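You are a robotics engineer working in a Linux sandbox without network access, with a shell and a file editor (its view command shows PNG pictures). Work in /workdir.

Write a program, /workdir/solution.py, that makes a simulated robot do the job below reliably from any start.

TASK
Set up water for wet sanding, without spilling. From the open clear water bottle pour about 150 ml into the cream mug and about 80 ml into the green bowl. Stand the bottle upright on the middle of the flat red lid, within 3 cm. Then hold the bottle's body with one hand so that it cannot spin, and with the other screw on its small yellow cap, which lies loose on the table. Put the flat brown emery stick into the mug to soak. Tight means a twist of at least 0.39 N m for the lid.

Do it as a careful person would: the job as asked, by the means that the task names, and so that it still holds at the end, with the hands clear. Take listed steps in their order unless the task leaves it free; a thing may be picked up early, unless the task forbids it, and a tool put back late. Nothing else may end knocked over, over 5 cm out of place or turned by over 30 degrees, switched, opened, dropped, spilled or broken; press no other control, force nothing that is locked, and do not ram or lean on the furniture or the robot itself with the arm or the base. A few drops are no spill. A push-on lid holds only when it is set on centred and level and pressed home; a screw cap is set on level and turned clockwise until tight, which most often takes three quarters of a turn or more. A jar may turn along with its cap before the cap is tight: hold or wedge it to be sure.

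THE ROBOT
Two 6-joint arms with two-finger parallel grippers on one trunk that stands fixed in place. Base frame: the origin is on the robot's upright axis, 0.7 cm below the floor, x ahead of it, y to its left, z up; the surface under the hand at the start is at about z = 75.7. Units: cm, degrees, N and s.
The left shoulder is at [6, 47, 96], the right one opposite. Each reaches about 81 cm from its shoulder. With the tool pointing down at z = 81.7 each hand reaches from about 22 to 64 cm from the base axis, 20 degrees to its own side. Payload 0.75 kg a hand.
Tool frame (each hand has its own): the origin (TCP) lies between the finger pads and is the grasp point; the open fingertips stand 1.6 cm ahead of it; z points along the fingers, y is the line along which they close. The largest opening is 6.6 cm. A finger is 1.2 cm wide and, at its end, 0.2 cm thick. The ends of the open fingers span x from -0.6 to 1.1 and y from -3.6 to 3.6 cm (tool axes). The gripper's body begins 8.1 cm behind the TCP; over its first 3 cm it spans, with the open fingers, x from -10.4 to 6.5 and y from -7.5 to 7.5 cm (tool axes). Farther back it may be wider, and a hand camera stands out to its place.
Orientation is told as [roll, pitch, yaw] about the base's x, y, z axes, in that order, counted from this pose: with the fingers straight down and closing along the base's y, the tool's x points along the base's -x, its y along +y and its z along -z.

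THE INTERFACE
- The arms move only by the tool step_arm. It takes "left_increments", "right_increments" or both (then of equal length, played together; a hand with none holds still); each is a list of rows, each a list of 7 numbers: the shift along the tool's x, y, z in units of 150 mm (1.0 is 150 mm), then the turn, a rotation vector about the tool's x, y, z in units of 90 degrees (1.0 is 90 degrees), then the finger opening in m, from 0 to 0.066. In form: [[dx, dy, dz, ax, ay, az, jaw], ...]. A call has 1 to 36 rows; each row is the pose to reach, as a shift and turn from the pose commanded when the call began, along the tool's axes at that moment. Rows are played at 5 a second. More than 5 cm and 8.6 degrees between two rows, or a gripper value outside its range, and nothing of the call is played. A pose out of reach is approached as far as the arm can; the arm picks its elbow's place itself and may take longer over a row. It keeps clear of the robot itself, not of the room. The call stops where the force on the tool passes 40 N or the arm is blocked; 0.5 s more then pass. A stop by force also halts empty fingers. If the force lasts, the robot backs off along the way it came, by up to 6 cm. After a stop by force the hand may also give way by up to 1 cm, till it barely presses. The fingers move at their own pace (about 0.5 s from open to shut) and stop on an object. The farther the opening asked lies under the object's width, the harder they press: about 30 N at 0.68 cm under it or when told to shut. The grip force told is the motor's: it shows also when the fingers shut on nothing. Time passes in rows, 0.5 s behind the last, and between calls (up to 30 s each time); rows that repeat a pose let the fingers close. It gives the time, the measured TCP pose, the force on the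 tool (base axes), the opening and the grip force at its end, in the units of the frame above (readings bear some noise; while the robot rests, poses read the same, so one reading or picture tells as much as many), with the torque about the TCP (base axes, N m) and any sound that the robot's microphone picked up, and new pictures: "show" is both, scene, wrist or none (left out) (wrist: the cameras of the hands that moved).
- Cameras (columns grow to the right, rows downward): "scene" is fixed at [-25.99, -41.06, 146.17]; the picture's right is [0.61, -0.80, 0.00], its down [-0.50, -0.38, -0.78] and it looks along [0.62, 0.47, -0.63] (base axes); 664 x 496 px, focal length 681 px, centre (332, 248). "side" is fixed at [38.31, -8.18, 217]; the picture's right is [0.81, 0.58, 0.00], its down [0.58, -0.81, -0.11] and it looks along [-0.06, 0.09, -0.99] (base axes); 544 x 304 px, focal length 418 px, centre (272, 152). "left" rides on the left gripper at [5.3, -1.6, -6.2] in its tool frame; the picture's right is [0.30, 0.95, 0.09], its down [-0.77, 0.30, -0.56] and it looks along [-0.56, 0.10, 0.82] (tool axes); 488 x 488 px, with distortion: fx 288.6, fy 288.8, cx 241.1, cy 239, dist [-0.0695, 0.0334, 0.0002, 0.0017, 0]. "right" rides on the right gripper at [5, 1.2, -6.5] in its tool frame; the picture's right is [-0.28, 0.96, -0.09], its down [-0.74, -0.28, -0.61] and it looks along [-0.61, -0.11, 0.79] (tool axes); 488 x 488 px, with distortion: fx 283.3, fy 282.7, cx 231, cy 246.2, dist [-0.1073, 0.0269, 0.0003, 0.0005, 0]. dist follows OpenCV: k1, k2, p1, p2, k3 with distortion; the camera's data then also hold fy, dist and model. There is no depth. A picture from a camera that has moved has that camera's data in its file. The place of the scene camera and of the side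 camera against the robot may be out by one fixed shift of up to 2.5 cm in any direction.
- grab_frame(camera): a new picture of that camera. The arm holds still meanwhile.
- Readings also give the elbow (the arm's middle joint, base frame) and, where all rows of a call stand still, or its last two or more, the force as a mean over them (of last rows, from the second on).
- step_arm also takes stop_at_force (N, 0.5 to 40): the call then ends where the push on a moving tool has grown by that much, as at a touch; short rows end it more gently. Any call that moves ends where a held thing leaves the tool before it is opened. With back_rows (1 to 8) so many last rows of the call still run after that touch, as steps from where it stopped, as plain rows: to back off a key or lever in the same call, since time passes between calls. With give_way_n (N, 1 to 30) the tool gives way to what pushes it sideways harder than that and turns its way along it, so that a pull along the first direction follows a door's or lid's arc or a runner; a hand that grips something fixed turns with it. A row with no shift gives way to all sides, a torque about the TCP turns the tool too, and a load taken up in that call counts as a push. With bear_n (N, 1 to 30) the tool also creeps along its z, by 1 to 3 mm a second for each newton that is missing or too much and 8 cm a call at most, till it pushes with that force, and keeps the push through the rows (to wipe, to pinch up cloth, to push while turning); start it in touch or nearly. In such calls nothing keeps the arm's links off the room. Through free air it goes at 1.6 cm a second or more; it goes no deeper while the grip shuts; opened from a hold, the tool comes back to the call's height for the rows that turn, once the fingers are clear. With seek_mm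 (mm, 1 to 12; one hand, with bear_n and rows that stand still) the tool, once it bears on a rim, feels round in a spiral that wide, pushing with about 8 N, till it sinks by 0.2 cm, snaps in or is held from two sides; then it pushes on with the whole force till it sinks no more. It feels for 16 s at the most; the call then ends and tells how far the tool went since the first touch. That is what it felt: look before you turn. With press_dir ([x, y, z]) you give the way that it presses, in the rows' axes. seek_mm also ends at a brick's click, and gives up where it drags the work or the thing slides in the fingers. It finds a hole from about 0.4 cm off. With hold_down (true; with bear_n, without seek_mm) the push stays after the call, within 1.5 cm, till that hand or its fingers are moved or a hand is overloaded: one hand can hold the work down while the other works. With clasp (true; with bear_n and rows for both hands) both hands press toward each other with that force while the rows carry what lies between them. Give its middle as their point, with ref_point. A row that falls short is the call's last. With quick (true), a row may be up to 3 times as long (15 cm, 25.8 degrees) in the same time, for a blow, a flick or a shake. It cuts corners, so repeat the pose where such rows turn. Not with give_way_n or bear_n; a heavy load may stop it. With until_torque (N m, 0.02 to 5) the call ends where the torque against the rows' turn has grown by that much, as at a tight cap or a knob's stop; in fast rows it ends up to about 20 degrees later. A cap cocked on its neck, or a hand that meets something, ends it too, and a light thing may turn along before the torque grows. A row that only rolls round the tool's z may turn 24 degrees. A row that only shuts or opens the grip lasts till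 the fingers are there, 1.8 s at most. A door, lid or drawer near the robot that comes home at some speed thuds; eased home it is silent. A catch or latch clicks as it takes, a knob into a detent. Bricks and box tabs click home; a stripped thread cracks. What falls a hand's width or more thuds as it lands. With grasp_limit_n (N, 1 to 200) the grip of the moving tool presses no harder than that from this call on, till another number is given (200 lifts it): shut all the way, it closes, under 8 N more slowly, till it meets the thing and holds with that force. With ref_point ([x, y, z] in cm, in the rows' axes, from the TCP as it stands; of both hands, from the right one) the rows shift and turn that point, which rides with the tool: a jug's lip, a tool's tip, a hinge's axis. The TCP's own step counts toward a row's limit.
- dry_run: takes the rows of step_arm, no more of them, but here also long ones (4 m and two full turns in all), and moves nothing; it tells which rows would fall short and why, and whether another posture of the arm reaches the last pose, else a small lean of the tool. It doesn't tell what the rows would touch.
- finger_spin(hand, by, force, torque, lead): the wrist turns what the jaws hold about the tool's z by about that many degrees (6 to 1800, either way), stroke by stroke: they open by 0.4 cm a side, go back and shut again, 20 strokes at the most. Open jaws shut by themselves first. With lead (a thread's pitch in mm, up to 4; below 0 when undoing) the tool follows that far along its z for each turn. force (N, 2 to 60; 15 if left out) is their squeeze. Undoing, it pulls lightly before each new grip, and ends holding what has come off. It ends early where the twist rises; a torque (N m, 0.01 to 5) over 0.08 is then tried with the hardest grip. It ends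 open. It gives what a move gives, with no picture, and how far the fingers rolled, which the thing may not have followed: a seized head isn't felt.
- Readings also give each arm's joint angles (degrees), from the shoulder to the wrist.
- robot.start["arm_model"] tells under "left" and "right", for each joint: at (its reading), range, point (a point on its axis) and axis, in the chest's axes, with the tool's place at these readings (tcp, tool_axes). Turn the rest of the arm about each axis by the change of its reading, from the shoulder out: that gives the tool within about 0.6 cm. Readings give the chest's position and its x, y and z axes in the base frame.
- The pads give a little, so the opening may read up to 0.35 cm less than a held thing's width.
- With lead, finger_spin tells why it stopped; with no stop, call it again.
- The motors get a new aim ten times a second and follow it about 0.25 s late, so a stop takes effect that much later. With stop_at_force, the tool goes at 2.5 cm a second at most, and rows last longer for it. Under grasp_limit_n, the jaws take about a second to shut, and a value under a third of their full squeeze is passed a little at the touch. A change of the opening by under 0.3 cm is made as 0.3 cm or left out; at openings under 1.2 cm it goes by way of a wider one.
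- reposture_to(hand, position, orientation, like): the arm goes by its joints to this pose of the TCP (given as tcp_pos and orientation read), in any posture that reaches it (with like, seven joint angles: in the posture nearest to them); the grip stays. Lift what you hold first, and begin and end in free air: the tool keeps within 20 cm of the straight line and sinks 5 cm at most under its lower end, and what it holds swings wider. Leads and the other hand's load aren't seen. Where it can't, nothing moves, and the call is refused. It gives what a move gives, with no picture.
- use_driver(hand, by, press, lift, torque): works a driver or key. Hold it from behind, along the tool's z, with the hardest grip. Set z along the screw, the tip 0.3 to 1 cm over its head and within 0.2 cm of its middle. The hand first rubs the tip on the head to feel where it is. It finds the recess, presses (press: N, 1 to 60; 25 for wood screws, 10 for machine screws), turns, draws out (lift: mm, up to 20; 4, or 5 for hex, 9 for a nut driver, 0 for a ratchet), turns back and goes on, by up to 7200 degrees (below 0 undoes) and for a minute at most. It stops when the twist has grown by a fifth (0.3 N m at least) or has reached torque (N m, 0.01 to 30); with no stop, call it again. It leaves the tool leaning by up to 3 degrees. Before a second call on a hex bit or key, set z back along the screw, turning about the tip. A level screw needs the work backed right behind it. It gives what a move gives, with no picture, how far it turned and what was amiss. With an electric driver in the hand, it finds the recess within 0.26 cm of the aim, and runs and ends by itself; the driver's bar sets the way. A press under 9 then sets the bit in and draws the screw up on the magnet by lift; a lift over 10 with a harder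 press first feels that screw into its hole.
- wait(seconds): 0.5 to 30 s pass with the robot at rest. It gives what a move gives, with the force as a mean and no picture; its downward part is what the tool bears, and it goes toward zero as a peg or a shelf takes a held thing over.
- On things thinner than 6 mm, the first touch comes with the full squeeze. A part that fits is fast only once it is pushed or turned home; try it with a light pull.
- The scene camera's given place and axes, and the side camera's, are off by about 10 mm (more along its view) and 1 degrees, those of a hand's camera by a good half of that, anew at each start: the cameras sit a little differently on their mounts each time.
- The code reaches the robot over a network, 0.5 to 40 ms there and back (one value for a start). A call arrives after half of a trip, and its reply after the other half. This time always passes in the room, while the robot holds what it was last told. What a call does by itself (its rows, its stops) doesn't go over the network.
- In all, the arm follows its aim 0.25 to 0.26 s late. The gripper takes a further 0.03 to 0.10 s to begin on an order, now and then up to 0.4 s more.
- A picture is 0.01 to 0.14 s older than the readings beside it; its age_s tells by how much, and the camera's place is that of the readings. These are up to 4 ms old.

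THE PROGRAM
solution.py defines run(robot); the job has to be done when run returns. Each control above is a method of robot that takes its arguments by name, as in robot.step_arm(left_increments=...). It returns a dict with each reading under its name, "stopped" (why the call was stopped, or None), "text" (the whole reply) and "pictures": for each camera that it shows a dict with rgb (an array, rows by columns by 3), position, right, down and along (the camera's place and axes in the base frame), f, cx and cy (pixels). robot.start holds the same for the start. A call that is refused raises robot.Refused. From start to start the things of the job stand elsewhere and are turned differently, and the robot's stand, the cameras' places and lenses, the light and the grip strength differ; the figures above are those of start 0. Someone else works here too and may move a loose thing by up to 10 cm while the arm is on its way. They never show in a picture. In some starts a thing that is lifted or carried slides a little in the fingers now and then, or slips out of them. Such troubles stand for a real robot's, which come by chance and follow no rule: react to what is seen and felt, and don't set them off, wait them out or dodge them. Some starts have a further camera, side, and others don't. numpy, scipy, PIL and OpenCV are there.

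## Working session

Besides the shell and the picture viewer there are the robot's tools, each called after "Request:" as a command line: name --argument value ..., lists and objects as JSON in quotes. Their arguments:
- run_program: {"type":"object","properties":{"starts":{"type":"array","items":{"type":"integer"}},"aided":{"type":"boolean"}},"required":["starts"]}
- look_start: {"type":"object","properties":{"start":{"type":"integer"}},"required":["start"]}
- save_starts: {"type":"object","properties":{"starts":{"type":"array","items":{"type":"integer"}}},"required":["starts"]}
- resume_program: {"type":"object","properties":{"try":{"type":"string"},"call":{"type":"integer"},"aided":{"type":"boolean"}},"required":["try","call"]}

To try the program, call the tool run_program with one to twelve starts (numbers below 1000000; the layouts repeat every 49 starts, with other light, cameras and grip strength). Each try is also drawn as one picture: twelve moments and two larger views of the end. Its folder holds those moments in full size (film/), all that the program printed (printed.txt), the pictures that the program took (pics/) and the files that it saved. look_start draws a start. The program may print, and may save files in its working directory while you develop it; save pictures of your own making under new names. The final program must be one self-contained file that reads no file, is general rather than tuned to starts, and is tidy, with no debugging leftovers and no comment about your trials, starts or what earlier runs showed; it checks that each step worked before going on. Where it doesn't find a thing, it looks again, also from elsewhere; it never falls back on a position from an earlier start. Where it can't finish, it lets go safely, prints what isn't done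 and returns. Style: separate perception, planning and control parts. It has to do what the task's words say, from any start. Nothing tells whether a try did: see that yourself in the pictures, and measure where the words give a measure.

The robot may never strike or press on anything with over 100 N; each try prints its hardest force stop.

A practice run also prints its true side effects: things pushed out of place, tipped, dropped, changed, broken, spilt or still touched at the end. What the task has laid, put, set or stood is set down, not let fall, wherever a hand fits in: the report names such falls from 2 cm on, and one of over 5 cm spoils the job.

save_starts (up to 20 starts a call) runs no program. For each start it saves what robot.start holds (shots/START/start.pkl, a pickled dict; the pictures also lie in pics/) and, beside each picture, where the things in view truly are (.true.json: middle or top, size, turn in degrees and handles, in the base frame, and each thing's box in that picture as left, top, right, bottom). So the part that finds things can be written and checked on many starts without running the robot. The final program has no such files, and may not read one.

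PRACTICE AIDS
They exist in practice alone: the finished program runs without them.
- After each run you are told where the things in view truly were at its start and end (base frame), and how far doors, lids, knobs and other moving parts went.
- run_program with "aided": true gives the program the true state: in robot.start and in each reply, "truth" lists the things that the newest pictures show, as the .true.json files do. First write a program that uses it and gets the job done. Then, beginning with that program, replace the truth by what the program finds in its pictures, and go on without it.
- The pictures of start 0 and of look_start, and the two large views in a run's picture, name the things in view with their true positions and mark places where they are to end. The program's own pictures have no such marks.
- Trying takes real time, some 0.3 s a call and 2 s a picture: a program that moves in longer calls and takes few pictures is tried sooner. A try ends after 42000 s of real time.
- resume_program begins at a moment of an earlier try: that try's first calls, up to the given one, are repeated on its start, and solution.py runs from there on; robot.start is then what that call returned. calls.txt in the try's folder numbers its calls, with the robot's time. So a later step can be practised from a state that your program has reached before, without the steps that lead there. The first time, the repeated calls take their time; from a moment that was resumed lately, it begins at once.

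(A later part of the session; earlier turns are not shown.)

```bash
cd /workdir; sed -n 286,327p src/20*; cat src/50* src/60*
```

```text
            frame = pose(middle, turn(EZ, (yaw if length > width else yaw + 90) if shape.long else 0.0))
            whole = cv2.convexHull(picture.project(carry(frame, shape.points)).astype(np.float32))
            yield frame, moments["m00"] / max(cv2.contourArea(whole), 1)


def search(picture, name, height, around, within):
    """Sightings at every place around a point where the picture may show the thing."""
    shape, guesses = SHAPES[name], []
    for level in (0.6, 0.25) if shape.hollow else (0.55,):
        for frame, size in blobs(picture, shape, height + shape.lift, level):
            if (0.15 if name == "stick" else 0.3) < size < 3 and norm(frame[:2, 3] - around[:2]) < within:
                for along in (-4, 0, 4) if name == "stick" else (0,):
                    guess = frame @ pose(EX * along)
                    if all(norm(guess[:3] - other[:3]) > 0.7 for other in guesses):
                        guesses.append(guess)
    found = [Sighting(picture, shape, guess, picture.pixels_for(2, guess)) for guess in guesses[:30]]
    return [sighting for sighting in found if sighting.good]



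def arc(radius, height, half_angle, count):
    return turn(EZ, np.linspace(-half_angle, half_angle, count)) @ [-radius, 0, height]


# Points on the label's two green borders and on the neck ring, then points just beside them.
BOTTLE_MARKS = np.vstack([arc(2.9, 6.15, 55, 14), arc(2.9, 11.55, 55, 22), arc(1.6, 19.85, 95, 14),
                          arc(2.9, 5.95, 55, 14), arc(2.9, 11.33, 55, 22), arc(1.95, 19.85, 95, 14)])


def bottle_in_hand(picture, expected):
    """The frame of the bottle, which may have slid or tipped between the fingers, and how clearly it shows."""
    def frames(changes):
        return expected @ pose(10 * EZ) @ small_pose(changes) @ pose(-10 * EZ)

    def votes(changes):
        pixels = picture.project(carry(frames(changes), BOTTLE_MARKS))
        on, beside = np.split(np.where(picture.shows(pixels), sample(picture.tint("print"), pixels), np.nan), 2, axis=1)
        return np.nan_to_num(on - beside).mean(axis=1) - changes**2 @ [0.04, 0.1, 0.002, 0.002, 0.0004, 0]

    changes = np.column_stack(combinations(np.arange(-1.2, 1.3, 0.3), 0, np.arange(-4, 3, 0.12), 0, np.arange(-12, 13, 1.5), 0))
    nudges = np.column_stack(combinations(*[[-1, 0, 1]] * 5, 0)) * [0.2, 0.1, 0.1, 1, 1, 0]
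    for size in (1, 1, 0.6, 0.6, 0.3, 0.3, 0.15, 0):
# ---------------------------------------------------------------- planning: postures and routes

OPEN = 6.6
PARKED = np.array([10.0, -35.0, 115.0, 0.0, 70.0, 0.0])

# Balls (x, y, z, radius) that cover the hand, in the tool's frame, and what it carries, in that thing's frame.
FINGER_BALLS = np.array([[0, 0.2, 1.0, 0.55], [0, 0.45, -0.3, 1.0], [0, 0.9, -2.3, 1.7], [0, 1.3, -5.6, 2.8]])
HAND_BALLS = np.array([[0, 5.6, -9.3, 2.6], [0, -5.6, -9.3, 2.6], [0, 0, -11.6, 3.6], [0, 0, -15.5, 3.4],
                       [0, 0, -20, 3.6], [-4.5, 0, -12.5, 2.6], [-8, 0, -11, 3.2], [5.2, 0, -7.3, 2.6]])
NO_BALLS = np.zeros((0, 4))
LOAD_BALLS = {"bottle": np.array([[0, 0, 2.8, 3.5], [0, 0, 8, 3.3], [0, 0, 13, 3.3], [0, 0, 17, 2.0]]),
              "stick": np.array([[x, 0, 0.5, 0.9] for x in np.linspace(-7.2, 7.2, 7)])}

Plan = namedtuple("Plan", "cost side index tools joints", defaults=(np.inf, None, None, None, None))


def cheapest(plans):
    return min([Plan(), *plans], key=lambda plan: plan.cost)


class Limb:
    """An arm's shape and state. `grip` is the tool's pose in the frame of the thing held, which is `load`."""

    def __init__(self, side, world):
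        self.side, self.world, self.kinematics = side, world, world.kinematics[side]
        self.joints, self.opening = PARKED, OPEN
        self.hold(None, None)

    def hold(self, name, grip):
        self.load, self.grip, self.cargo = name, grip, NO_BALLS
        if name in LOAD_BALLS:
            self.cargo = np.c_[carry(inv(grip), LOAD_BALLS[name][:, :3]), LOAD_BALLS[name][:, 3]]
        return self

    def supposing(self, **state):
        limb = copy.copy(self)
        vars(limb).update(state)
        return limb

    @property
    def tool(self):
        return self.world.tool(self.side, self.joints)

    @property
    def held(self):
        """The frame at the foot of the thing held."""
        return self.tool @ inv(self.grip)

    @property
    def bend(self):
        return 1 if self.joints[4] > 0 else -1

    def solve(self, tools, bend):
        offsets, base, slack = self.world.arm_errors(self.side)
        return self.kinematics.inverse(inv(base) @ tools @ inv(slack), bend) - offsets

    def balls(self, joints):
        """Centres and radii of the balls that cover the arm, and the tool's pose."""
        offsets, base, slack = self.world.arm_errors(self.side)
        elbow, wrist, tool = self.kinematics.links(joints + offsets)
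        tool = base @ tool @ slack
        finger = FINGER_BALLS + [0, self.opening / 2, 0, 0]
        hand = np.vstack([finger, finger * [1, -1, 1, 1], HAND_BALLS, self.cargo])
        links = [elbow + (end - elbow) * part for end, parts in
                 ((wrist, (0.2, 0.4, 0.6, 0.8)), (self.kinematics.shoulder, (0, 0.22, 0.44))) for part in parts]
        centres = np.concatenate([carry(tool, hand[:, :3]), np.stack(links, axis=-2)], axis=-2)
        return centres, np.r_[hand[:, 3], [3.8] * 4, [4.5] * 3], tool

    def strain(self, joints):
        """How awkward postures are: near a joint's limit, stretched out or folded up."""
        margin, elbow = self.kinematics.margin(joints), joints[..., 2]
        cost = 2 * ramp(margin, 15, 3) + 9 * ramp(elbow, 75, 25) ** 2 + 2 * ramp(elbow, 145, 165)
        return np.where((margin > 3) & (elbow > 25), cost, np.inf)


class Room:
    """What an arm has to keep clear of: table, bench, things, clutter and, if given, the other arm."""

    def __init__(self, world, ignore=(), other=None):
        self.world = world
        self.blocks = [(world.stand(name), *BLOCKS[name]) for name in world.places if name not in ignore]
        if "mug" in world.handles:
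            self.blocks.append((world.stand("mug") @ pose(EX * 5.8), 1.2, 0, 0.9, 8.6))
        self.blocks += [(pose(), BENCH_EDGE, 61, 0, BENCH_TOP), (pose(EX * -20), 0, 0, 8, 200)]
        self.blocks += [(pose(arm.shoulder), 0, 0, 7, 3) for arm in world.kinematics.values()]
        for sign in (1, -1):
            unseen = max([64] + [sign * world.foot(name)[1] + 28 for name in world.places])
            self.blocks.append((pose(sign * (unseen + 50) * EY), 200, 50, 0, 200))
        centres, radii, _ = other.balls(other.joints) if other else np.zeros((3, 0))
        self.other = list(zip(centres.reshape(-1, 3), itertools.cycle(radii)))

    def gaps(self, points):
        """Distance from points to what stands on the table or beside it."""
        gaps = np.full(points.shape[:-1], np.inf)
        for stand, *footprint, height in self.blocks:
            level, over = footprint_gap(points, stand, *footprint), points[..., 2] - stand[2, 3] - height
            gaps = np.minimum(gaps, np.hypot(np.maximum(level, 0), np.maximum(over, 0)))
        for centre, radius in self.other:
            gaps = np.minimum(gaps, norm(points - centre, axis=-1) - radius - 1.5)
        return gaps

    def clutter_gaps(self, points):
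        gaps, cells = np.full(points.shape[:-1], np.inf), np.moveaxis(points[..., :2] - GRID[0, 0], -1, 0)
        for distances, height in self.world.clutter or ():
            level = ndimage.map_coordinates(distances, cells, order=1, cval=99.0)
            gaps = np.minimum(gaps, np.hypot(level, np.maximum(points[..., 2] - self.world.table_height - height, 0)))
        return gaps

    def rate(self, limb, joints):
        """For each posture: the least clearance, a cost for being close to things, and the tool's pose."""
        centres, radii, tool = limb.balls(joints)
        floor = self.world.table_height + (0 if self.world.clutter else BOTTLE_HEIGHT + 3)
        gaps = np.minimum(self.gaps(centres), centres[..., 2] - floor) - radii
        crowding = np.exp(-np.maximum(np.minimum(gaps, self.clutter_gaps(centres) - radii + 0.5), 0)).sum(axis=-1)
        return gaps.min(axis=-1), crowding, tool


def choose(limb, room, tools, costs=0.0):
    """The best of many short paths of the tool (paths by poses), which have costs of their own."""
    bends = [limb.bend] if limb.load == "bottle" else [-1, 1]
    joints = np.concatenate([limb.solve(tools, bend) for bend in bends])
    costs = np.tile(np.broadcast_to(costs, len(tools)), len(bends))
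    swing = np.abs(np.diff(joints, axis=1)).max(axis=(1, 2), initial=0)
    awkward = limb.strain(joints) + 3 * ramp(np.abs(joints[..., 4]), 28, 5) ** 2
    costs = costs + awkward.max(axis=1) + (swing / 60) ** 4 + np.abs(joints[:, 0] - limb.joints).max(axis=1) / 300
    order = [i for i in np.argsort(costs) if costs[i] < 40]
    best = Plan()
    for first in range(0, len(order), 100):
        some = order[first:first + 100]
        if costs[some[0]] > best.cost:
            break
        clearance, crowding, _ = room.rate(limb, joints[some])
        totals = np.where(clearance.min(axis=1) > 0, costs[some] + 2 * crowding.max(axis=1), np.inf)
        i = some[totals.argmin()]
        best = cheapest([best, Plan(totals.min(), limb.side, i % len(tools), tools[i % len(tools)], joints[i])])
    return best


def waypoints(limb, goal, scattered):
    """Postures that a route may pass: above its ends, drawn back from them, and some scattered around those."""
    ends, nodes = np.array([limb.joints, goal]), []
    tools = limb.world.tool(limb.side, ends)
    if limb.load == "bottle":
        tools = [pose(tool[:3, 3], turn_onto((tool @ inv(limb.grip))[:3, 2], EZ) @ tool[:3, :3]) for tool in tools]
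    between = np.concatenate([tools[:1], straight(*tools, 15, 50)])
    for bend in set(np.sign(ends[:, 4])):
        nodes += list(limb.solve(shifted(between[:, None], np.outer([4, 10, 18], EZ)), bend).reshape(-1, 6))
    for end, wrist in itertools.product(ends, ends[:, 3:]):
        nodes += [np.r_[end[0], drawn, wrist] for drawn in (end[1:3] + [-25, 15], (-35, 115), (-15, 140))]
    nodes = np.array(nodes)[limb.kinematics.margin(np.array(nodes)) > 2]
    dice = np.random.default_rng(scattered)
    around = np.vstack([dice.choice(ends, scattered), dice.choice(nodes, scattered)])
    around = around + dice.normal(size=around.shape) * [8, 10, 14, 25, 20, 25]
    return np.vstack([ends, nodes, around[limb.kinematics.margin(around) > 2]])


def route(limb, room, goal):
    """Corners of a clear way through joint space, on which the bottle tips no further than at its ends."""
    ends = np.array([limb.joints, goal])

    def rate(joints):
        clearance, crowding, tool = room.rate(limb, joints)
        lean = 1 - (tool @ inv(limb.grip))[:, 2, 2] if limb.load == "bottle" else 0 * crowding
        return clearance, crowding, lean

    def tolls(joints, margin):
        clearance, crowding, lean = rate(joints)
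        from_ends = np.abs(joints[:, None] - ends)[..., :3].max(axis=2)
        needed = np.minimum((end_clearance - 0.3 + 0.05 * margin * from_ends).min(axis=1), margin)
        return np.where((clearance < needed) | (lean > max(0.2, *end_lean + 0.02)), np.inf, 15 * crowding + 8 * lean)

    end_clearance, _, end_lean = rate(ends)
    for scattered, margin in ((0, 1.8), (25, 1.4), (60, 0.7)):
        nodes = waypoints(limb, goal, scattered)
        corners = shortest_way(nodes[tolls(nodes, margin) < np.inf], partial(tolls, margin=margin))
        if corners is not None:
            return corners
    raise Failed(f"no clear way for the {limb.side} arm")


def shortest_way(nodes, tolls):
    """The cheapest way from the first posture to the second; a piece's tolls are reckoned once it looks good."""
    lengths = np.abs((nodes[:, None] - nodes) * [1, 1, 1, 0.5, 0.5, 0.4]).max(axis=2)
    costs, checked = lengths + 8.0, set()
    while len(checked) < 1500:
        total, after = dijkstra(costs, indices=1, return_predecessors=True)
        if np.isinf(total[0]):
            break
        way = [0]
        while way[-1] != 1:
            way.append(after[way[-1]])
        edges = {tuple(sorted(edge)) for edge in zip(way, way[1:])} - checked
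        if not edges:
            return nodes[way]
        checked |= edges
        for a, b in edges:
            joints = np.linspace(nodes[a], nodes[b], int(lengths[a, b] / 1.5) + 2)
            costs[a, b] = costs[b, a] = costs[a, b] + tolls(joints).sum()
    return None

# ---------------------------------------------------------------- planning: grasps, views and the moves of each step

def pinch(along, pitch, roll):
    """A grip by the fingertips, whose lowest corner stays just over the table."""
    axes = tool_axes(180, pitch, roll)
    height = 0.05 + 0.55 * np.sin(np.radians(pitch)) + 0.7 * abs(np.cos(np.radians(pitch)))
    return pose([along, 0, height] - 1.1 * axes[:, 2], axes)


GRIPS = {"bottle": [pose(10 * EZ, tool_axes(0, pitch)) for pitch in (15, 24)],
         "cap": [pinch(0, pitch, 180) for pitch in (45, 56, 70, 90, 110, 128)],
         "stick": [pinch(5.5, pitch, roll) for pitch in (52, 70, 90, 110) for roll in (0, 180)]}
STEADYING_GRIPS = [pose(9 * EZ, tool_axes(0, pitch)) for pitch in (0, 7, 14, 20)]
SCREWING_GRIP = shifted(pinch(0, 90, 180), 0.1 * EZ)
STROKE = 60
WIDTHS = {"bottle": 5.8, "cap": 2.9, "stick": 1.7}
OPENINGS = {"bottle": OPEN, "cap": 4.6, "stick": 3.6}
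YAWS = np.arange(0, 360, 10)

# The lip's way as the bottle tips: tilt, distance short of the vessel's middle, height over the table.
LIP_WAYS = {"mug": np.array([[52, 3.5, 18.4], [64, 1.2, 14.2], [72, 0.5, 12.0], [82, 0.5, 11.4], [93, 0.5, 11.5]]),
            "bowl": np.array([[58, 4.0, 16.6], [70, 2.5, 12.2], [80, 1.0, 8.2], [88, 1.0, 7.6], [98, 1.0, 7.4]])}


def way_to_grip(name, grip):
    """Three poses of the tool in the thing's frame: to look from, to go in from, and the grip itself.

    The open fingers barely span the bottle, so they come down over its shoulder, which centres it.
    """
    if name == "bottle":
        return shifted(grip, [[-6, 0, 17 - grip[2, 3]], [0, 0, 17 - grip[2, 3]], [0, 0, 0]])
    return grip @ pose(np.outer([-9, -3, 0], EZ))


def plan_approach(limb, name, grip, stands, costs=0.0):
    """How the hand gets to a thing in a grip, or away from it, at the best of some stands."""
    yaws = np.zeros(1) if SHAPES[name].long else YAWS
    tools = (stands[:, None] @ spun(EZ, yaws)).reshape(-1, 1, 4, 4) @ way_to_grip(name, grip)
    costs = np.repeat(np.broadcast_to(costs, len(stands)), len(yaws))
    return choose(limb.supposing(opening=OPENINGS[name], cargo=NO_BALLS), Room(limb.world, [name]), tools, costs)


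def after_grasp(limb, name, grip, joints):
    return limb.supposing(joints=joints, opening=WIDTHS[name]).hold(name, grip)


def plan_grasp(limb, name, use):
    """The approach that best serves a use of the thing; the plan's index tells its grip."""
    plans = []
    for index, grip in enumerate(GRIPS[name]):
        plan = plan_approach(limb, name, grip, limb.world.stand(name)[None])
        if plan.side:
            cost = plan.cost + use(after_grasp(limb, name, grip, plan.joints[0])).cost
            plans.append(plan._replace(cost=cost, index=index))
    return cheapest(plans)


def use_costs(limb, name, use):
    """What a use of a thing would cost this arm in each of the grips."""
    return np.array([use(after_grasp(limb, name, grip, PARKED * [1, 1, 1, 1, -1, 1])).cost for grip in GRIPS[name]])


def free_stands(world, name, count=10):
    """Stands on bare cloth for a thing, as near to both shoulders as can be."""
    room = Room(world, [name])
    yaws = np.arange(0, 360, 45) if SHAPES[name].long else np.zeros(1)
    stands = pose(world.free_spots[:, None], turn(EZ, yaws))
    length = BLOCKS[name][0] * np.outer(np.linspace(-1, 1, 9), EX)
    points = carry(stands, length)
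    gaps = np.minimum(room.gaps(points), room.clutter_gaps(points)).min(axis=2) - sum(BLOCKS[name][1:3])
    reach = np.max([norm(world.free_spots - arm.shoulder, axis=1) for arm in world.kinematics.values()], axis=0)
    chosen = []
    for i in np.argsort(reach - 2 * np.minimum(gaps.max(axis=1), 4)):
        if gaps[i].max() > 2 and all(norm(world.free_spots[i] - world.free_spots[k]) > 4.5 for k in chosen):
            chosen.append(i)
    return stands[chosen[:count]][gaps[chosen[:count]] > 2]


def relay(taker, name, use):
    """A use for whoever has the thing: to set it down where the taker can pick it up for the real use."""
    taker = taker.supposing().hold(None, None)
    later, stands = use_costs(taker, name, use), free_stands(taker.world, name)
    best = [i for i in np.argsort(later)[:3] if later[i] < np.inf]
    if not best or not len(stands):
        return lambda limb: Plan()
    costs = [min(later[i] + plan_approach(taker, name, GRIPS[name][i], stand[None]).cost for i in best)
             for stand in stands]
    return lambda limb: plan_approach(limb, name, limb.grip, stands, costs)


def plan_view(limb, target, distances, elevations, other=None, subject=None, unlike=()):
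    """A posture in which the hand camera sees a point, different from some earlier postures."""
    world = limb.world
    distance, azimuth, elevation, roll = combinations(distances, YAWS[::2], elevations, YAWS[::4])
    axes = tool_axes(azimuth, elevation, roll)
    aim = [0.55 * MIRROR[limb.side], -0.55, 1] if limb.load == "bottle" else [0, -0.3, 1]
    eyes = pose(target - axes[..., 2] * distance[:, None], axes)
    tools = eyes @ inv(world.mount(limb.side) @ pose(axes=turn_onto(EZ, aim)))
    sight = np.linspace(eyes[:, :3, 3], target + EZ, 14, axis=1)[:, 1:]
    carried = [arm.load for arm in (limb, other) if arm]
    costs = 15 * ramp(Room(world, carried + [subject], other).gaps(sight).min(axis=1), 2.5, 0) * bool(subject)
    costs = costs + 0.15 * (distance - distances[0]) + 0.1 * np.abs(elevation - elevations[0])
    for joints in unlike:
        apart = small_vector(inv(world.tool(limb.side, joints)) @ tools)
        costs = costs + 6 * np.exp(-norm(apart[:, :3], axis=1) / 15) + 6 * np.exp(-norm(apart[:, 3:], axis=1) / 50)
    if limb.load == "bottle":
        costs = np.where((tools @ inv(limb.grip))[:, 2, 2] > 0.55, costs, np.inf)
    return choose(limb, Room(world, carried, other), tools[:, None], costs)


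def tipped_bottle(world, vessel, toward, spin, tilts):
    """Frames of the bottle as it tips toward an azimuth over a vessel; `spin` turns it about its own axis."""
    way = LIP_WAYS[vessel]
    short, height = (np.interp(tilts, way[:, 0], way[:, k]) for k in (1, 2))
    lips = pose(np.stack([-short, 0 * short, height], axis=-1), turn(EY, tilts))
    return (pose(world.foot(vessel), turn(EZ, toward)) @ lips
            @ pose([-LIP_RADIUS, 0, -BOTTLE_HEIGHT], turn(EZ, spin)))


POUR_CHOICES = combinations(YAWS, [spin for spin in range(-110, 111, 10) if abs(spin) > 20])


def plan_pour(vessel, limb):
    toward, spin = POUR_CHOICES
    tools = tipped_bottle(limb.world, vessel, toward[:, None], spin[:, None], LIP_WAYS[vessel][:, 0]) @ limb.grip
    return choose(limb, Room(limb.world, ["bottle"]), tools, 2 * ramp(abs(spin), 80, 30))


def plan_watching(limb, vessel, pourer):
    """A view into a vessel, past the other arm in all its pouring postures."""
    mouth = limb.world.foot(vessel) + BLOCKS[vessel][3] * EZ
    return plan_view(limb, mouth, (22, 26, 31, 37, 44, 52, 62), (56, 62, 50, 44, 39), pourer, vessel)


def plan_standing(limb):
    """The bottle goes on the lid's middle, a little toward the nearer arm if that is far off."""
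    lid = limb.world.stand("lid")
    near = min((carry(inv(lid), arm.shoulder) * [1, 1, 0] for arm in limb.world.kinematics.values()), key=norm)
    stand = lid @ pose(unit(near) * [2.2, 0.5, 0] * ramp(norm(near), 49, 54) + LID_HEIGHT * EZ)
    return plan_approach(limb, "bottle", limb.grip, stand[None])


def plan_capping(limb, other=None):
    """The hand looks at the neck from beside it, leaning back to spare its reach, and ends level on it.

    Its camera centres the cap best from straight above. If the other hand holds the bottle, a stroke of screwing follows.
    """
    neck = limb.world.foot("bottle") + CAP_SEAT * EZ
    back = unit((limb.kinematics.shoulder - neck) * [1, 1, 0])
    way = pose(neck + np.outer([3.4, 2, 0], EZ), turn(np.cross(EZ, back), np.array([9, 2, 0])))
    tools = way @ spun(EZ, YAWS)[:, None] @ shifted(limb.grip, np.outer([4, 0, 0], EX))
    if other:
        tools = np.concatenate([tools, tools[:, 2:] @ spun(EZ, np.array([0.5, 1.1]) * STROKE)], axis=1)
    slant = angle_between((limb.grip @ limb.world.mount(limb.side))[:3, 3], EZ)
    room = Room(limb.world, ["cap", "bottle"], other)
    return choose(limb.supposing(opening=OPENINGS["cap"]), room, tools, (slant / 25) ** 2)


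def plan_screwing(limb, holder):
    return plan_capping(limb.supposing(grip=SCREWING_GRIP), holder)


def plan_steadying(limb, other):
    """How one hand holds the standing bottle, counting what it costs the other to turn the cap."""
    plans = [plan_approach(limb, "bottle", grip, limb.world.stand("bottle")[None]) for grip in STEADYING_GRIPS]
    return cheapest(plan._replace(cost=plan.cost + plan_screwing(other, limb.supposing(joints=plan.joints[2])).cost)
                    for plan in plans if plan.side)


def plan_soaking(limb):
    """The stick goes into the mug with its abrasive end first, leaning nearly as it will rest."""
    yaw, lean = combinations(YAWS, [-26, -20, -14, 14, 20, 26])
    ends = np.array([[0.3, 0, 13.0], [0.6, 0, 7.0], [1.8, 0, 1.5]]) * np.c_[np.sign(lean), lean * 0, lean**0][:, None]
    sticks = pose(ends, turn(EY, -90 - lean)[:, None]) @ pose([8, 0, -0.5])
    tools = pose(limb.world.foot("mug"), turn(EZ, yaw))[:, None] @ sticks @ limb.grip
    bare = limb.supposing(opening=OPENINGS["stick"], cargo=NO_BALLS)
    return choose(bare, Room(limb.world, ["stick"]), tools, 0.15 * abs(abs(lean) - 23))
```

```bash
cd /workdir; cat src/70* src/80* src/90*
```

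```text
# ---------------------------------------------------------------- control: one arm

class Stopped(Failed):
    """A move ended early."""


class Link:
    """The robot, with its newest readings."""

    def __init__(self, robot):
        self.robot, self.readings = robot, robot.start

    def call(self, name, **arguments):
        try:
            reply = getattr(self.robot, name)(**arguments)
        except self.robot.Refused as refusal:
            raise Failed(f"the robot refused {name}: {refusal}")
        if "left_tcp_pos" in reply:
            self.readings = reply
        return reply


class Arm(Limb):
    """Moves an arm, making up for the friction and the sag of its soft joints."""

    def __init__(self, side, world, link):
        super().__init__(side, world)
        self.link, self.other = link, None
        self.read()
        self.jaw, self.senses = min(self.opening, OPEN), np.zeros(6)
        self.aim, self.command = self.joints, self.joints + self.lead(self.joints)

    def lead(self, joints):
        """How far the command has to lie ahead of the joints, given the senses in which they last turned."""
        _, wrist, tool = self.kinematics.links(joints)
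        levers = norm((np.array([wrist, tool[:3, 3]]) - self.kinematics.shoulder)[:, :2], axis=1)
        droop = levers @ [0.036, 0.014 * (self.load == "bottle")] - 0.3
        friction = [0.1, 0.4 + 0.45 * abs(droop), 0.35, 0.12, 0.24, 0.1]
        return self.senses * friction - [0, droop, 0.35, 0, 0, 0]

    def read(self):
        self.joints, self.opening = read_joints(self.link.readings, self.side), self.reading("opening")

    def reading(self, name):
        return self.link.readings[f"{self.side}_{name}"]

    def call(self, name, **arguments):
        reply = self.link.call(name, **arguments)
        self.read()
        self.other.read()
        if "commanded pose is now the measured" in reply["text"]:
            self.command = self.aim = self.joints
        return reply

    def step(self, moves, **options):
        """Play rows, given as shifts and turns from the commanded pose."""
        rows = np.c_[moves / np.repeat([15, 90], 3), np.full(len(moves), self.jaw / 100)]
        return self.call("step_arm", **{self.side + "_increments": rows.round(6).tolist()}, **options)

    def play(self, path, free=True):
        """Go through joint readings, one to a row. In free air, what is left over corrects later commands."""
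        commands = [self.command]
        for wanted in path:
            moving = np.abs(wanted - self.aim) > 0.04
            self.senses = np.where(moving, np.sign(wanted - self.aim), self.senses)
            self.aim = np.where(moving, wanted, self.aim)
            command = self.aim + self.lead(wanted)
            rows = int(self.efforts(np.array([commands[-1], command]), 4.7, 8.2)[0]) + 1
            commands += list(np.linspace(commands[-1], command, rows + 1)[1:])
        commands = commands[1:] + commands[-1:]
        for part in np.array_split(commands, -(-len(commands) // 36)):
            moves = small_vector(inv(self.kinematics.forward(self.command)) @ self.kinematics.forward(part))
            self.command = part[-1]
            stopped = self.step(moves)["stopped"]
            if stopped:
                self.command = self.aim = self.joints
                raise Stopped(stopped)
        if free:
            miss = self.joints - self.aim
            miss = miss - np.clip(0.35 * miss, -0.15, 0.15)
            self.command, self.aim = self.command + miss, self.aim + miss

    def efforts(self, path, shift, spin):
        """How many rows each piece of a joint path takes, at so many cm and degrees to the row."""
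        tools = self.kinematics.forward(path)
        moves = small_vector(inv(tools[:-1]) @ tools[1:])
        swings = np.abs(np.diff(path, axis=0)).max(axis=1)
        return np.max([norm(moves[:, :3], axis=1) / shift, norm(moves[:, 3:], axis=1) / spin, swings / 12], axis=0)

    def glide(self, corners, pace, free=True):
        """Go through the corners of a joint path at `pace` cm a row, starting and ending gently."""
        path = np.vstack([np.linspace(a, b, 12) for a, b in zip(corners, corners[1:])])
        done = np.r_[0, np.cumsum(self.efforts(path, pace, min(3 * pace, 7)))]
        rows = np.arange(int(done[-1]) + 3)
        speeds = np.minimum(np.minimum(rows, rows[::-1]) + 1, 3)
        times = np.cumsum(speeds) / speeds.sum() * done[-1]
        self.play(np.stack([np.interp(times, done, angles) for angles in path.T], axis=1), free)

    def follow(self, tools):
        """Joint readings for poses of the tool, in the arm's present posture."""
        path = self.solve(tools, self.bend)
        if self.kinematics.margin(path).min() < 0 or np.abs(np.diff(path, axis=0, prepend=[self.joints])).max() > 60:
            raise Failed(f"a move is out of the {self.side} arm's reach")
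        return path

    def line(self, *tools, pace=1.5, free=True):
        self.glide(self.follow(through([self.tool, self.tool, *tools], 1.0, 3.0)), pace, free)

    def settle(self, tool, within=0.12):
        for _ in range(3):
            if norm(self.tool[:3, 3] - tool[:3, 3]) > within:
                self.line(tool)

    def travel(self, goal):
        """Go to a posture by a clear way."""
        for attempt in range(4):
            if np.abs(self.joints - goal).max() < (6 if attempt else 1):
                return
            corners = route(self, Room(self.world, [self.load, self.other.load], self.other), goal)
            try:
                self.glide(corners, (2.0 if self.load else 3.2) / (1 + attempt))
            except Stopped:
                if self.load and not self.grips_something():
                    raise
        if np.abs(self.joints - goal).max() > 6:
            raise Failed(f"the {self.side} arm is held up on its way")

    def park(self):
        if np.abs(self.joints - PARKED)[:3].max() > 4:
            self.travel(np.r_[PARKED[:3], np.clip(self.joints[3:], [-170, -40, -170], [170, 40, 170])])

    def roll(self, degrees, per_row, **options):
        """Turn the last joint alone. Tells whether the torque asked for ended the turn."""
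        angles = np.linspace(0, degrees, int(abs(degrees) / per_row) + 2)[1:]
        change = np.eye(6)[5] * MIRROR[self.side] * degrees
        self.command, self.aim = self.command + change, self.aim + change
        stopped = self.step(np.outer(angles, np.eye(6)[5]), **options)["stopped"]
        return "torque" in (stopped or "")

    def set_jaw(self, opening, rows=3, **options):
        self.jaw = opening
        self.step(np.zeros((rows, 6)), **options)

    def grips_something(self):
        return abs(self.opening - WIDTHS[self.load]) < 0.9


# ---------------------------------------------------------------- control: looking and handling

SQUEEZES = {"bottle": 22, "cap": 15, "stick": 20}


class Worker:
    """Both arms and all cameras: finds things, picks them up and sets them down."""

    def __init__(self, robot):
        self.link = Link(robot)
        self.world = World({side: Kinematics(side, robot.start) for side in MIRROR})
        self.arms = {side: Arm(side, self.world, self.link) for side in MIRROR}
        for side, arm in self.arms.items():
            arm.other = self.arms[OTHER[side]]
        self.fixed = [source for source in robot.start["pictures"] if source not in MIRROR]

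    def pictures(self, *sources):
        for picture in self.world.slack:
            picture.tints.clear()
        replies = [(source, self.link.call("grab_frame", camera=source)) for source in sources]
        return [self.world.develop(source, reply["pictures"][source], self.link.readings) for source, reply in replies]

    def survey(self):
        """Look over the table from above with both hands until every thing is found."""
        world, start = self.world, self.link.readings
        pictures = [world.develop(source, data, start) for source, data in start["pictures"].items()]
        world.build(pictures)
        for spread in (10, 25, 45):
            middle = np.median([world.foot(name) for name in world.places] or [[38, 0, NOMINAL_TABLE]], axis=0)
            for arm in self.arms.values():
                arm.other.park()
                seen_from = []
                for across in np.linspace(spread, -spread, 5):
                    plan = plan_view(arm, middle + across * EY, (42, 52, 65), (60, 72, 48, 38), arm.other, None, seen_from)
                    if plan.side:
                        arm.travel(plan.joints[0])
                        seen_from.append(arm.joints)
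                        pictures += self.pictures(arm.side)
            arm.park()
            pictures += self.pictures(*self.fixed)
            world.build(pictures)
            if len(world.places) == len(SHAPES):
                break
        else:
            raise Failed("not found: " + ", ".join(set(SHAPES) - set(world.places)))
        for name in ("mug", "stick"):
            world.find_handle(name, pictures)
        world.learn_cloth(pictures)
        world.map_table(pictures)

    def glance(self, arm, name, fixed=True):
        """Update the world by new pictures. Tells whether this hand's camera shows the thing."""
        world = self.world
        pictures = self.pictures(arm.side, *(self.fixed if fixed else ()))
        if arm.load:
            seen = seen_in_hand(pictures[0], arm.load, arm.held)
            arm.hold(arm.load, arm.grip if seen is None else inv(seen) @ arm.tool)
        world.put(name, *world.places[name].where)
        shown = False
        for thing in sorted(set(world.places) - {arm.load, arm.other.load}):
            before = world.places[thing]
            found = world.observe(thing, pictures, needed=0.6, within=14)
            shown |= thing == name and any(sighting.picture is pictures[0] for sighting in found)
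            if world.places[thing] is not before and thing in world.handles:
                world.find_handle(thing, pictures)
        world.adjust()
        return shown

    def find(self, name):
        """Look for a thing around its last place, from ever farther off, until a hand camera shows it."""
        world, pictures, seen_from = self.world, [], []
        for distance in (28, 32, 40, 50, 55, 60):
            plan = cheapest(plan_view(arm, world.frame(name)[:3, 3], (distance, distance + 10), (65, 80, 50, 36),
                                      arm.other, name, [q for side, q in seen_from if side == arm.side])
                            for arm in self.arms.values() if not arm.load)
            if plan.side:
                self.arms[plan.side].travel(plan.joints[0])
                seen_from.append((plan.side, plan.joints[0]))
                pictures += self.pictures(plan.side)
            found = world.observe(name, pictures + self.pictures(*self.fixed), needed=0.7, within=distance / 2)
            if any(sighting.picture.source in MIRROR for sighting in found):
                break
        if not found:
            raise Failed(f"the {name} is not to be seen")
        world.adjust()
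        if name in world.handles:
            world.find_handle(name, pictures)

    def reach(self, arm, name, plan, opening):
        """Bring the open fingers round a thing, guided by the hand camera. Tells whether it was still there."""
        world, way = self.world, inv(self.world.stand(name)) @ plan.tools
        if abs(arm.opening - opening) > 0.3:
            arm.set_jaw(opening, 1)
        arm.travel(plan.joints[0])
        for stage in (0, 1):
            shown = self.glance(arm, name, fixed=stage == 0)
            near, grip = world.stand(name) @ way[1:3]
            if not shown or norm(grip - plan.tools[2]) > 2:
                arm.line(plan.tools[0])
                self.find(name)
                return False
            arm.line(near, pace=1.0)
        arm.settle(near, 0.2)
        arm.line(grip, pace=0.5)
        arm.settle(grip, 0.2)
        return True

    def grasp(self, arm, name):
        arm.set_jaw(0, 5, grasp_limit_n=SQUEEZES[name])
        grip = inv(self.world.stand(name)) @ arm.tool
        if not SHAPES[name].long:
            grip = spun(EZ, 90 - heading(grip[:3, 1])) @ grip
        arm.hold(name, shifted(grip, -grip[1, 3] * EY))

    def let_go(self, arm, plan=None):
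        """Open the fingers and draw back the way they came."""
        way = plan.tools if plan else way_to_grip(arm.load, arm.grip)
        look, near = arm.tool @ inv(way[2]) @ way[:2]
        arm.set_jaw(OPENINGS.get(arm.load) or min(arm.opening + 1.5, OPEN))
        arm.hold(None, None)
        arm.line(near, pace=0.6)
        arm.line(look)

    def pick_up(self, name, plan):
        arm = self.arms[plan.side]
        arm.other.park()
        if not self.reach(arm, name, plan, OPENINGS[name]):
            return
        self.grasp(arm, name)
        if arm.grips_something():
            arm.line(shifted(arm.tool, 7 * EZ), pace=1.0)
        if not arm.grips_something():
            self.let_go(arm)
            self.find(name)

    def lower(self, arm, plan):
        """Set the thing held on its stand."""
        stand = plan.tools[2] @ inv(arm.grip)
        arm.other.park()
        arm.travel(plan.joints[1])
        arm.line(shifted(plan.tools[2], 1.2 * EZ), pace=1.0)
        arm.settle(shifted(plan.tools[2], 1.2 * EZ), 0.2)
        arm.line(shifted(plan.tools[2], -(0.8 if arm.load == "bottle" else 0.15) * EZ), pace=0.25, free=False)
        height = stand[2, 3] - self.world.table_height
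        self.world.put(arm.load, *arm.held[:2, 3], height * (height > 1), heading(stand[:3, 0]))
        if arm.load in self.world.handles:
            self.world.handles[arm.load] = heading(stand[:3, 0])

    def take(self, name, use):
        """Get a thing into a hand that can make this use of it, by way of the other hand if need be."""
        for _ in range(8):
            holder = next((arm for arm in self.arms.values() if arm.load == name), None)
            if holder:
                direct = use(holder)
                plan = Plan()
                if direct.cost > min(use_costs(holder.other, name, use)) + 5 or not direct.side:
                    plan = relay(holder.other, name, use)(holder)
                if plan.side:
                    self.lower(holder, plan)
                    self.let_go(holder)
                elif direct.side:
                    return holder, direct
                else:
                    break
            else:
                free = [arm for arm in self.arms.values() if not arm.load]
                plan = cheapest(plan_grasp(arm, name, use) for arm in free)
                if not plan.side:
                    plan = cheapest(plan_grasp(arm, name, relay(arm.other, name, use)) for arm in free)
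                if not plan.side:
                    break
                self.pick_up(name, plan)
        raise Failed(f"the {name} could not be taken in a way that serves")

    def bring(self, name, use, target):
        """Carry a thing to where its use begins, and correct the plan by a look at it and at the target."""
        for _ in range(4):
            arm, plan = self.take(name, use)
            way = inv(self.world.stand(target)) @ plan.tools @ inv(arm.grip)
            arm.other.park()
            arm.travel(plan.joints[0])
            if not self.glance(arm, target):
                self.find(target)
            tools = self.world.stand(target) @ way @ arm.grip
            if norm(tools[-1] - plan.tools[-1]) < 1.5:
                return arm, plan._replace(tools=tools)
        raise Failed(f"the {name} could not be brought to the {target}")


# ---------------------------------------------------------------- control: the steps of the job

class Job(Worker):
    def pour(self, vessel):
        world = self.world
        arm, plan = self.bring("bottle", partial(plan_pour, vessel), vessel)
        view = plan_watching(arm.other, vessel, arm.supposing(joints=plan.joints))
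        if not view.side:
            raise Failed(f"the free hand cannot look into the {vessel}")
        arm.other.travel(view.joints[0])
        self.glance(arm.other, vessel, fixed=False)
        toward, spin = (choices[plan.index] for choices in POUR_CHOICES)
        self.tip(arm, vessel, lambda tilts: tipped_bottle(world, vessel, toward, spin, np.asarray(tilts)) @ arm.grip)

    def stand_bottle(self):
        arm, plan = self.bring("bottle", plan_standing, "lid")
        self.lower(arm, plan)
        self.let_go(arm)
        if not self.glance(arm, "bottle"):
            self.find("bottle")
        if norm((self.world.foot("bottle") - self.world.foot("lid"))[:2]) > 2.8:
            raise Failed("the bottle stands off the lid's middle")

    def set_cap(self):
        """Dab the cap on the neck, at spots around its aim if need be, until it sinks over the rim."""
        world = self.world
        arm, plan = self.bring("cap", plan_capping, "bottle")
        arm.other.park()
        arm.line(plan.tools[1])
        heights = []
        for offset in [0 * EX, *circle(0.2, 0, 4), 0 * EX, *circle(0.36, 0, 7)]:
            seat = shifted(plan.tools[2], offset)
            arm.line(shifted(seat, 1.7 * EZ), pace=0.5)
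            arm.line(shifted(seat, 1.0 * EZ), pace=0.3)
            arm.line(shifted(seat, -0.5 * EZ), pace=0.2, free=False)
            heights.append(arm.tool[2, 3] - seat[2, 3])
            if heights[-1] < max(0.25, np.median(heights) - 0.35):
                break
            arm.line(shifted(arm.tool, EZ), pace=0.3)
        else:
            arm.line(plan.tools[0])
            raise Failed("the cap does not sink over the neck")
        self.let_go(arm, plan)
        world.put("cap", *world.foot("bottle")[:2])
        if not shows_cap(self.pictures(arm.side)[0], world.stand("bottle")):
            self.find("cap")
            raise Failed("the cap did not stay on the neck")
        del world.places["cap"]
        world.shapes["bottle"] = CAPPED_BOTTLE

    def screw_cap(self):
        hold = cheapest(plan_steadying(arm, arm.other) for arm in self.arms.values())
        if not hold.side:
            raise Failed("the bottle is not within reach of both hands")
        holder, spinner = self.arms[hold.side], self.arms[OTHER[hold.side]]
        spinner.park()
        if not self.reach(holder, "bottle", hold, OPEN):
            raise Failed("the bottle was not where it had been")
        try:
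            holder.set_jaw(0, 5, grasp_limit_n=SQUEEZES["bottle"])
            plan = plan_screwing(spinner, holder)
            if abs(holder.opening - WIDTHS["bottle"]) > 0.9 or not plan.side:
                raise Failed("the bottle is not held well")
            if not self.reach(spinner, "bottle", plan, OPENINGS["cap"]):
                raise Failed("the cap was not seen on the bottle")
            try:
                self.tighten(spinner)
            finally:
                self.let_go(spinner, plan)
                spinner.park()
        finally:
            self.let_go(holder, hold)

    def stroke(self, arm, seat, degrees, squeeze, torque):
        """Turn the cap once and take the open fingers back. Tells how far it went and whether the torque was met."""
        arm.settle(seat, 0.25)
        arm.set_jaw(0, 4, grasp_limit_n=squeeze)
        if abs(arm.opening - WIDTHS["cap"]) > 0.4:
            raise Failed("the fingers missed the cap")
        before = arm.joints[5]
        met = arm.roll(degrees, abs(degrees) / 8, until_torque=torque)
        turned = (arm.joints[5] - before) * MIRROR[arm.side]
        arm.set_jaw(4.0, 2)
        arm.roll(-turned, 15)
        return turned, met

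    def tighten(self, arm):
        """Run the cap down with a light grip, then twist it home with a firm one. If it binds early, back off first."""
        seat, total = arm.tool, 0.0
        for _ in range(20):
            turned, met = self.stroke(arm, shifted(seat, -min(total, 270) / 900 * EZ), STROKE, 15, 0.15)
            total += turned
            if met and total > 130:
                break
            if met:
                for _ in range(int(total / STROKE) + 2):
                    self.stroke(arm, seat, -STROKE, 20, 0.6)
                total = 0.0
        else:
            raise Failed("the cap does not run down its thread")
        if not any(self.stroke(arm, shifted(seat, -0.3 * EZ), 18, 45, torque)[1]
                   for torque in (CAP_TORQUE, CAP_TORQUE, 0.48, 0.43)):
            raise Failed("the cap does not get tight")

    def soak_stick(self):
        arm, plan = self.bring("stick", plan_soaking, "mug")
        arm.other.park()
        arm.line(plan.tools[0])
        arm.line(*plan.tools[1:], pace=0.8, free=False)
        self.let_go(arm)


def run(robot):
    job = Job(robot)
    for step in (job.survey, partial(job.pour, "mug"), partial(job.pour, "bowl"), job.stand_bottle, job.set_cap,
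                 job.screw_cap, job.soak_stick):
        step()
```

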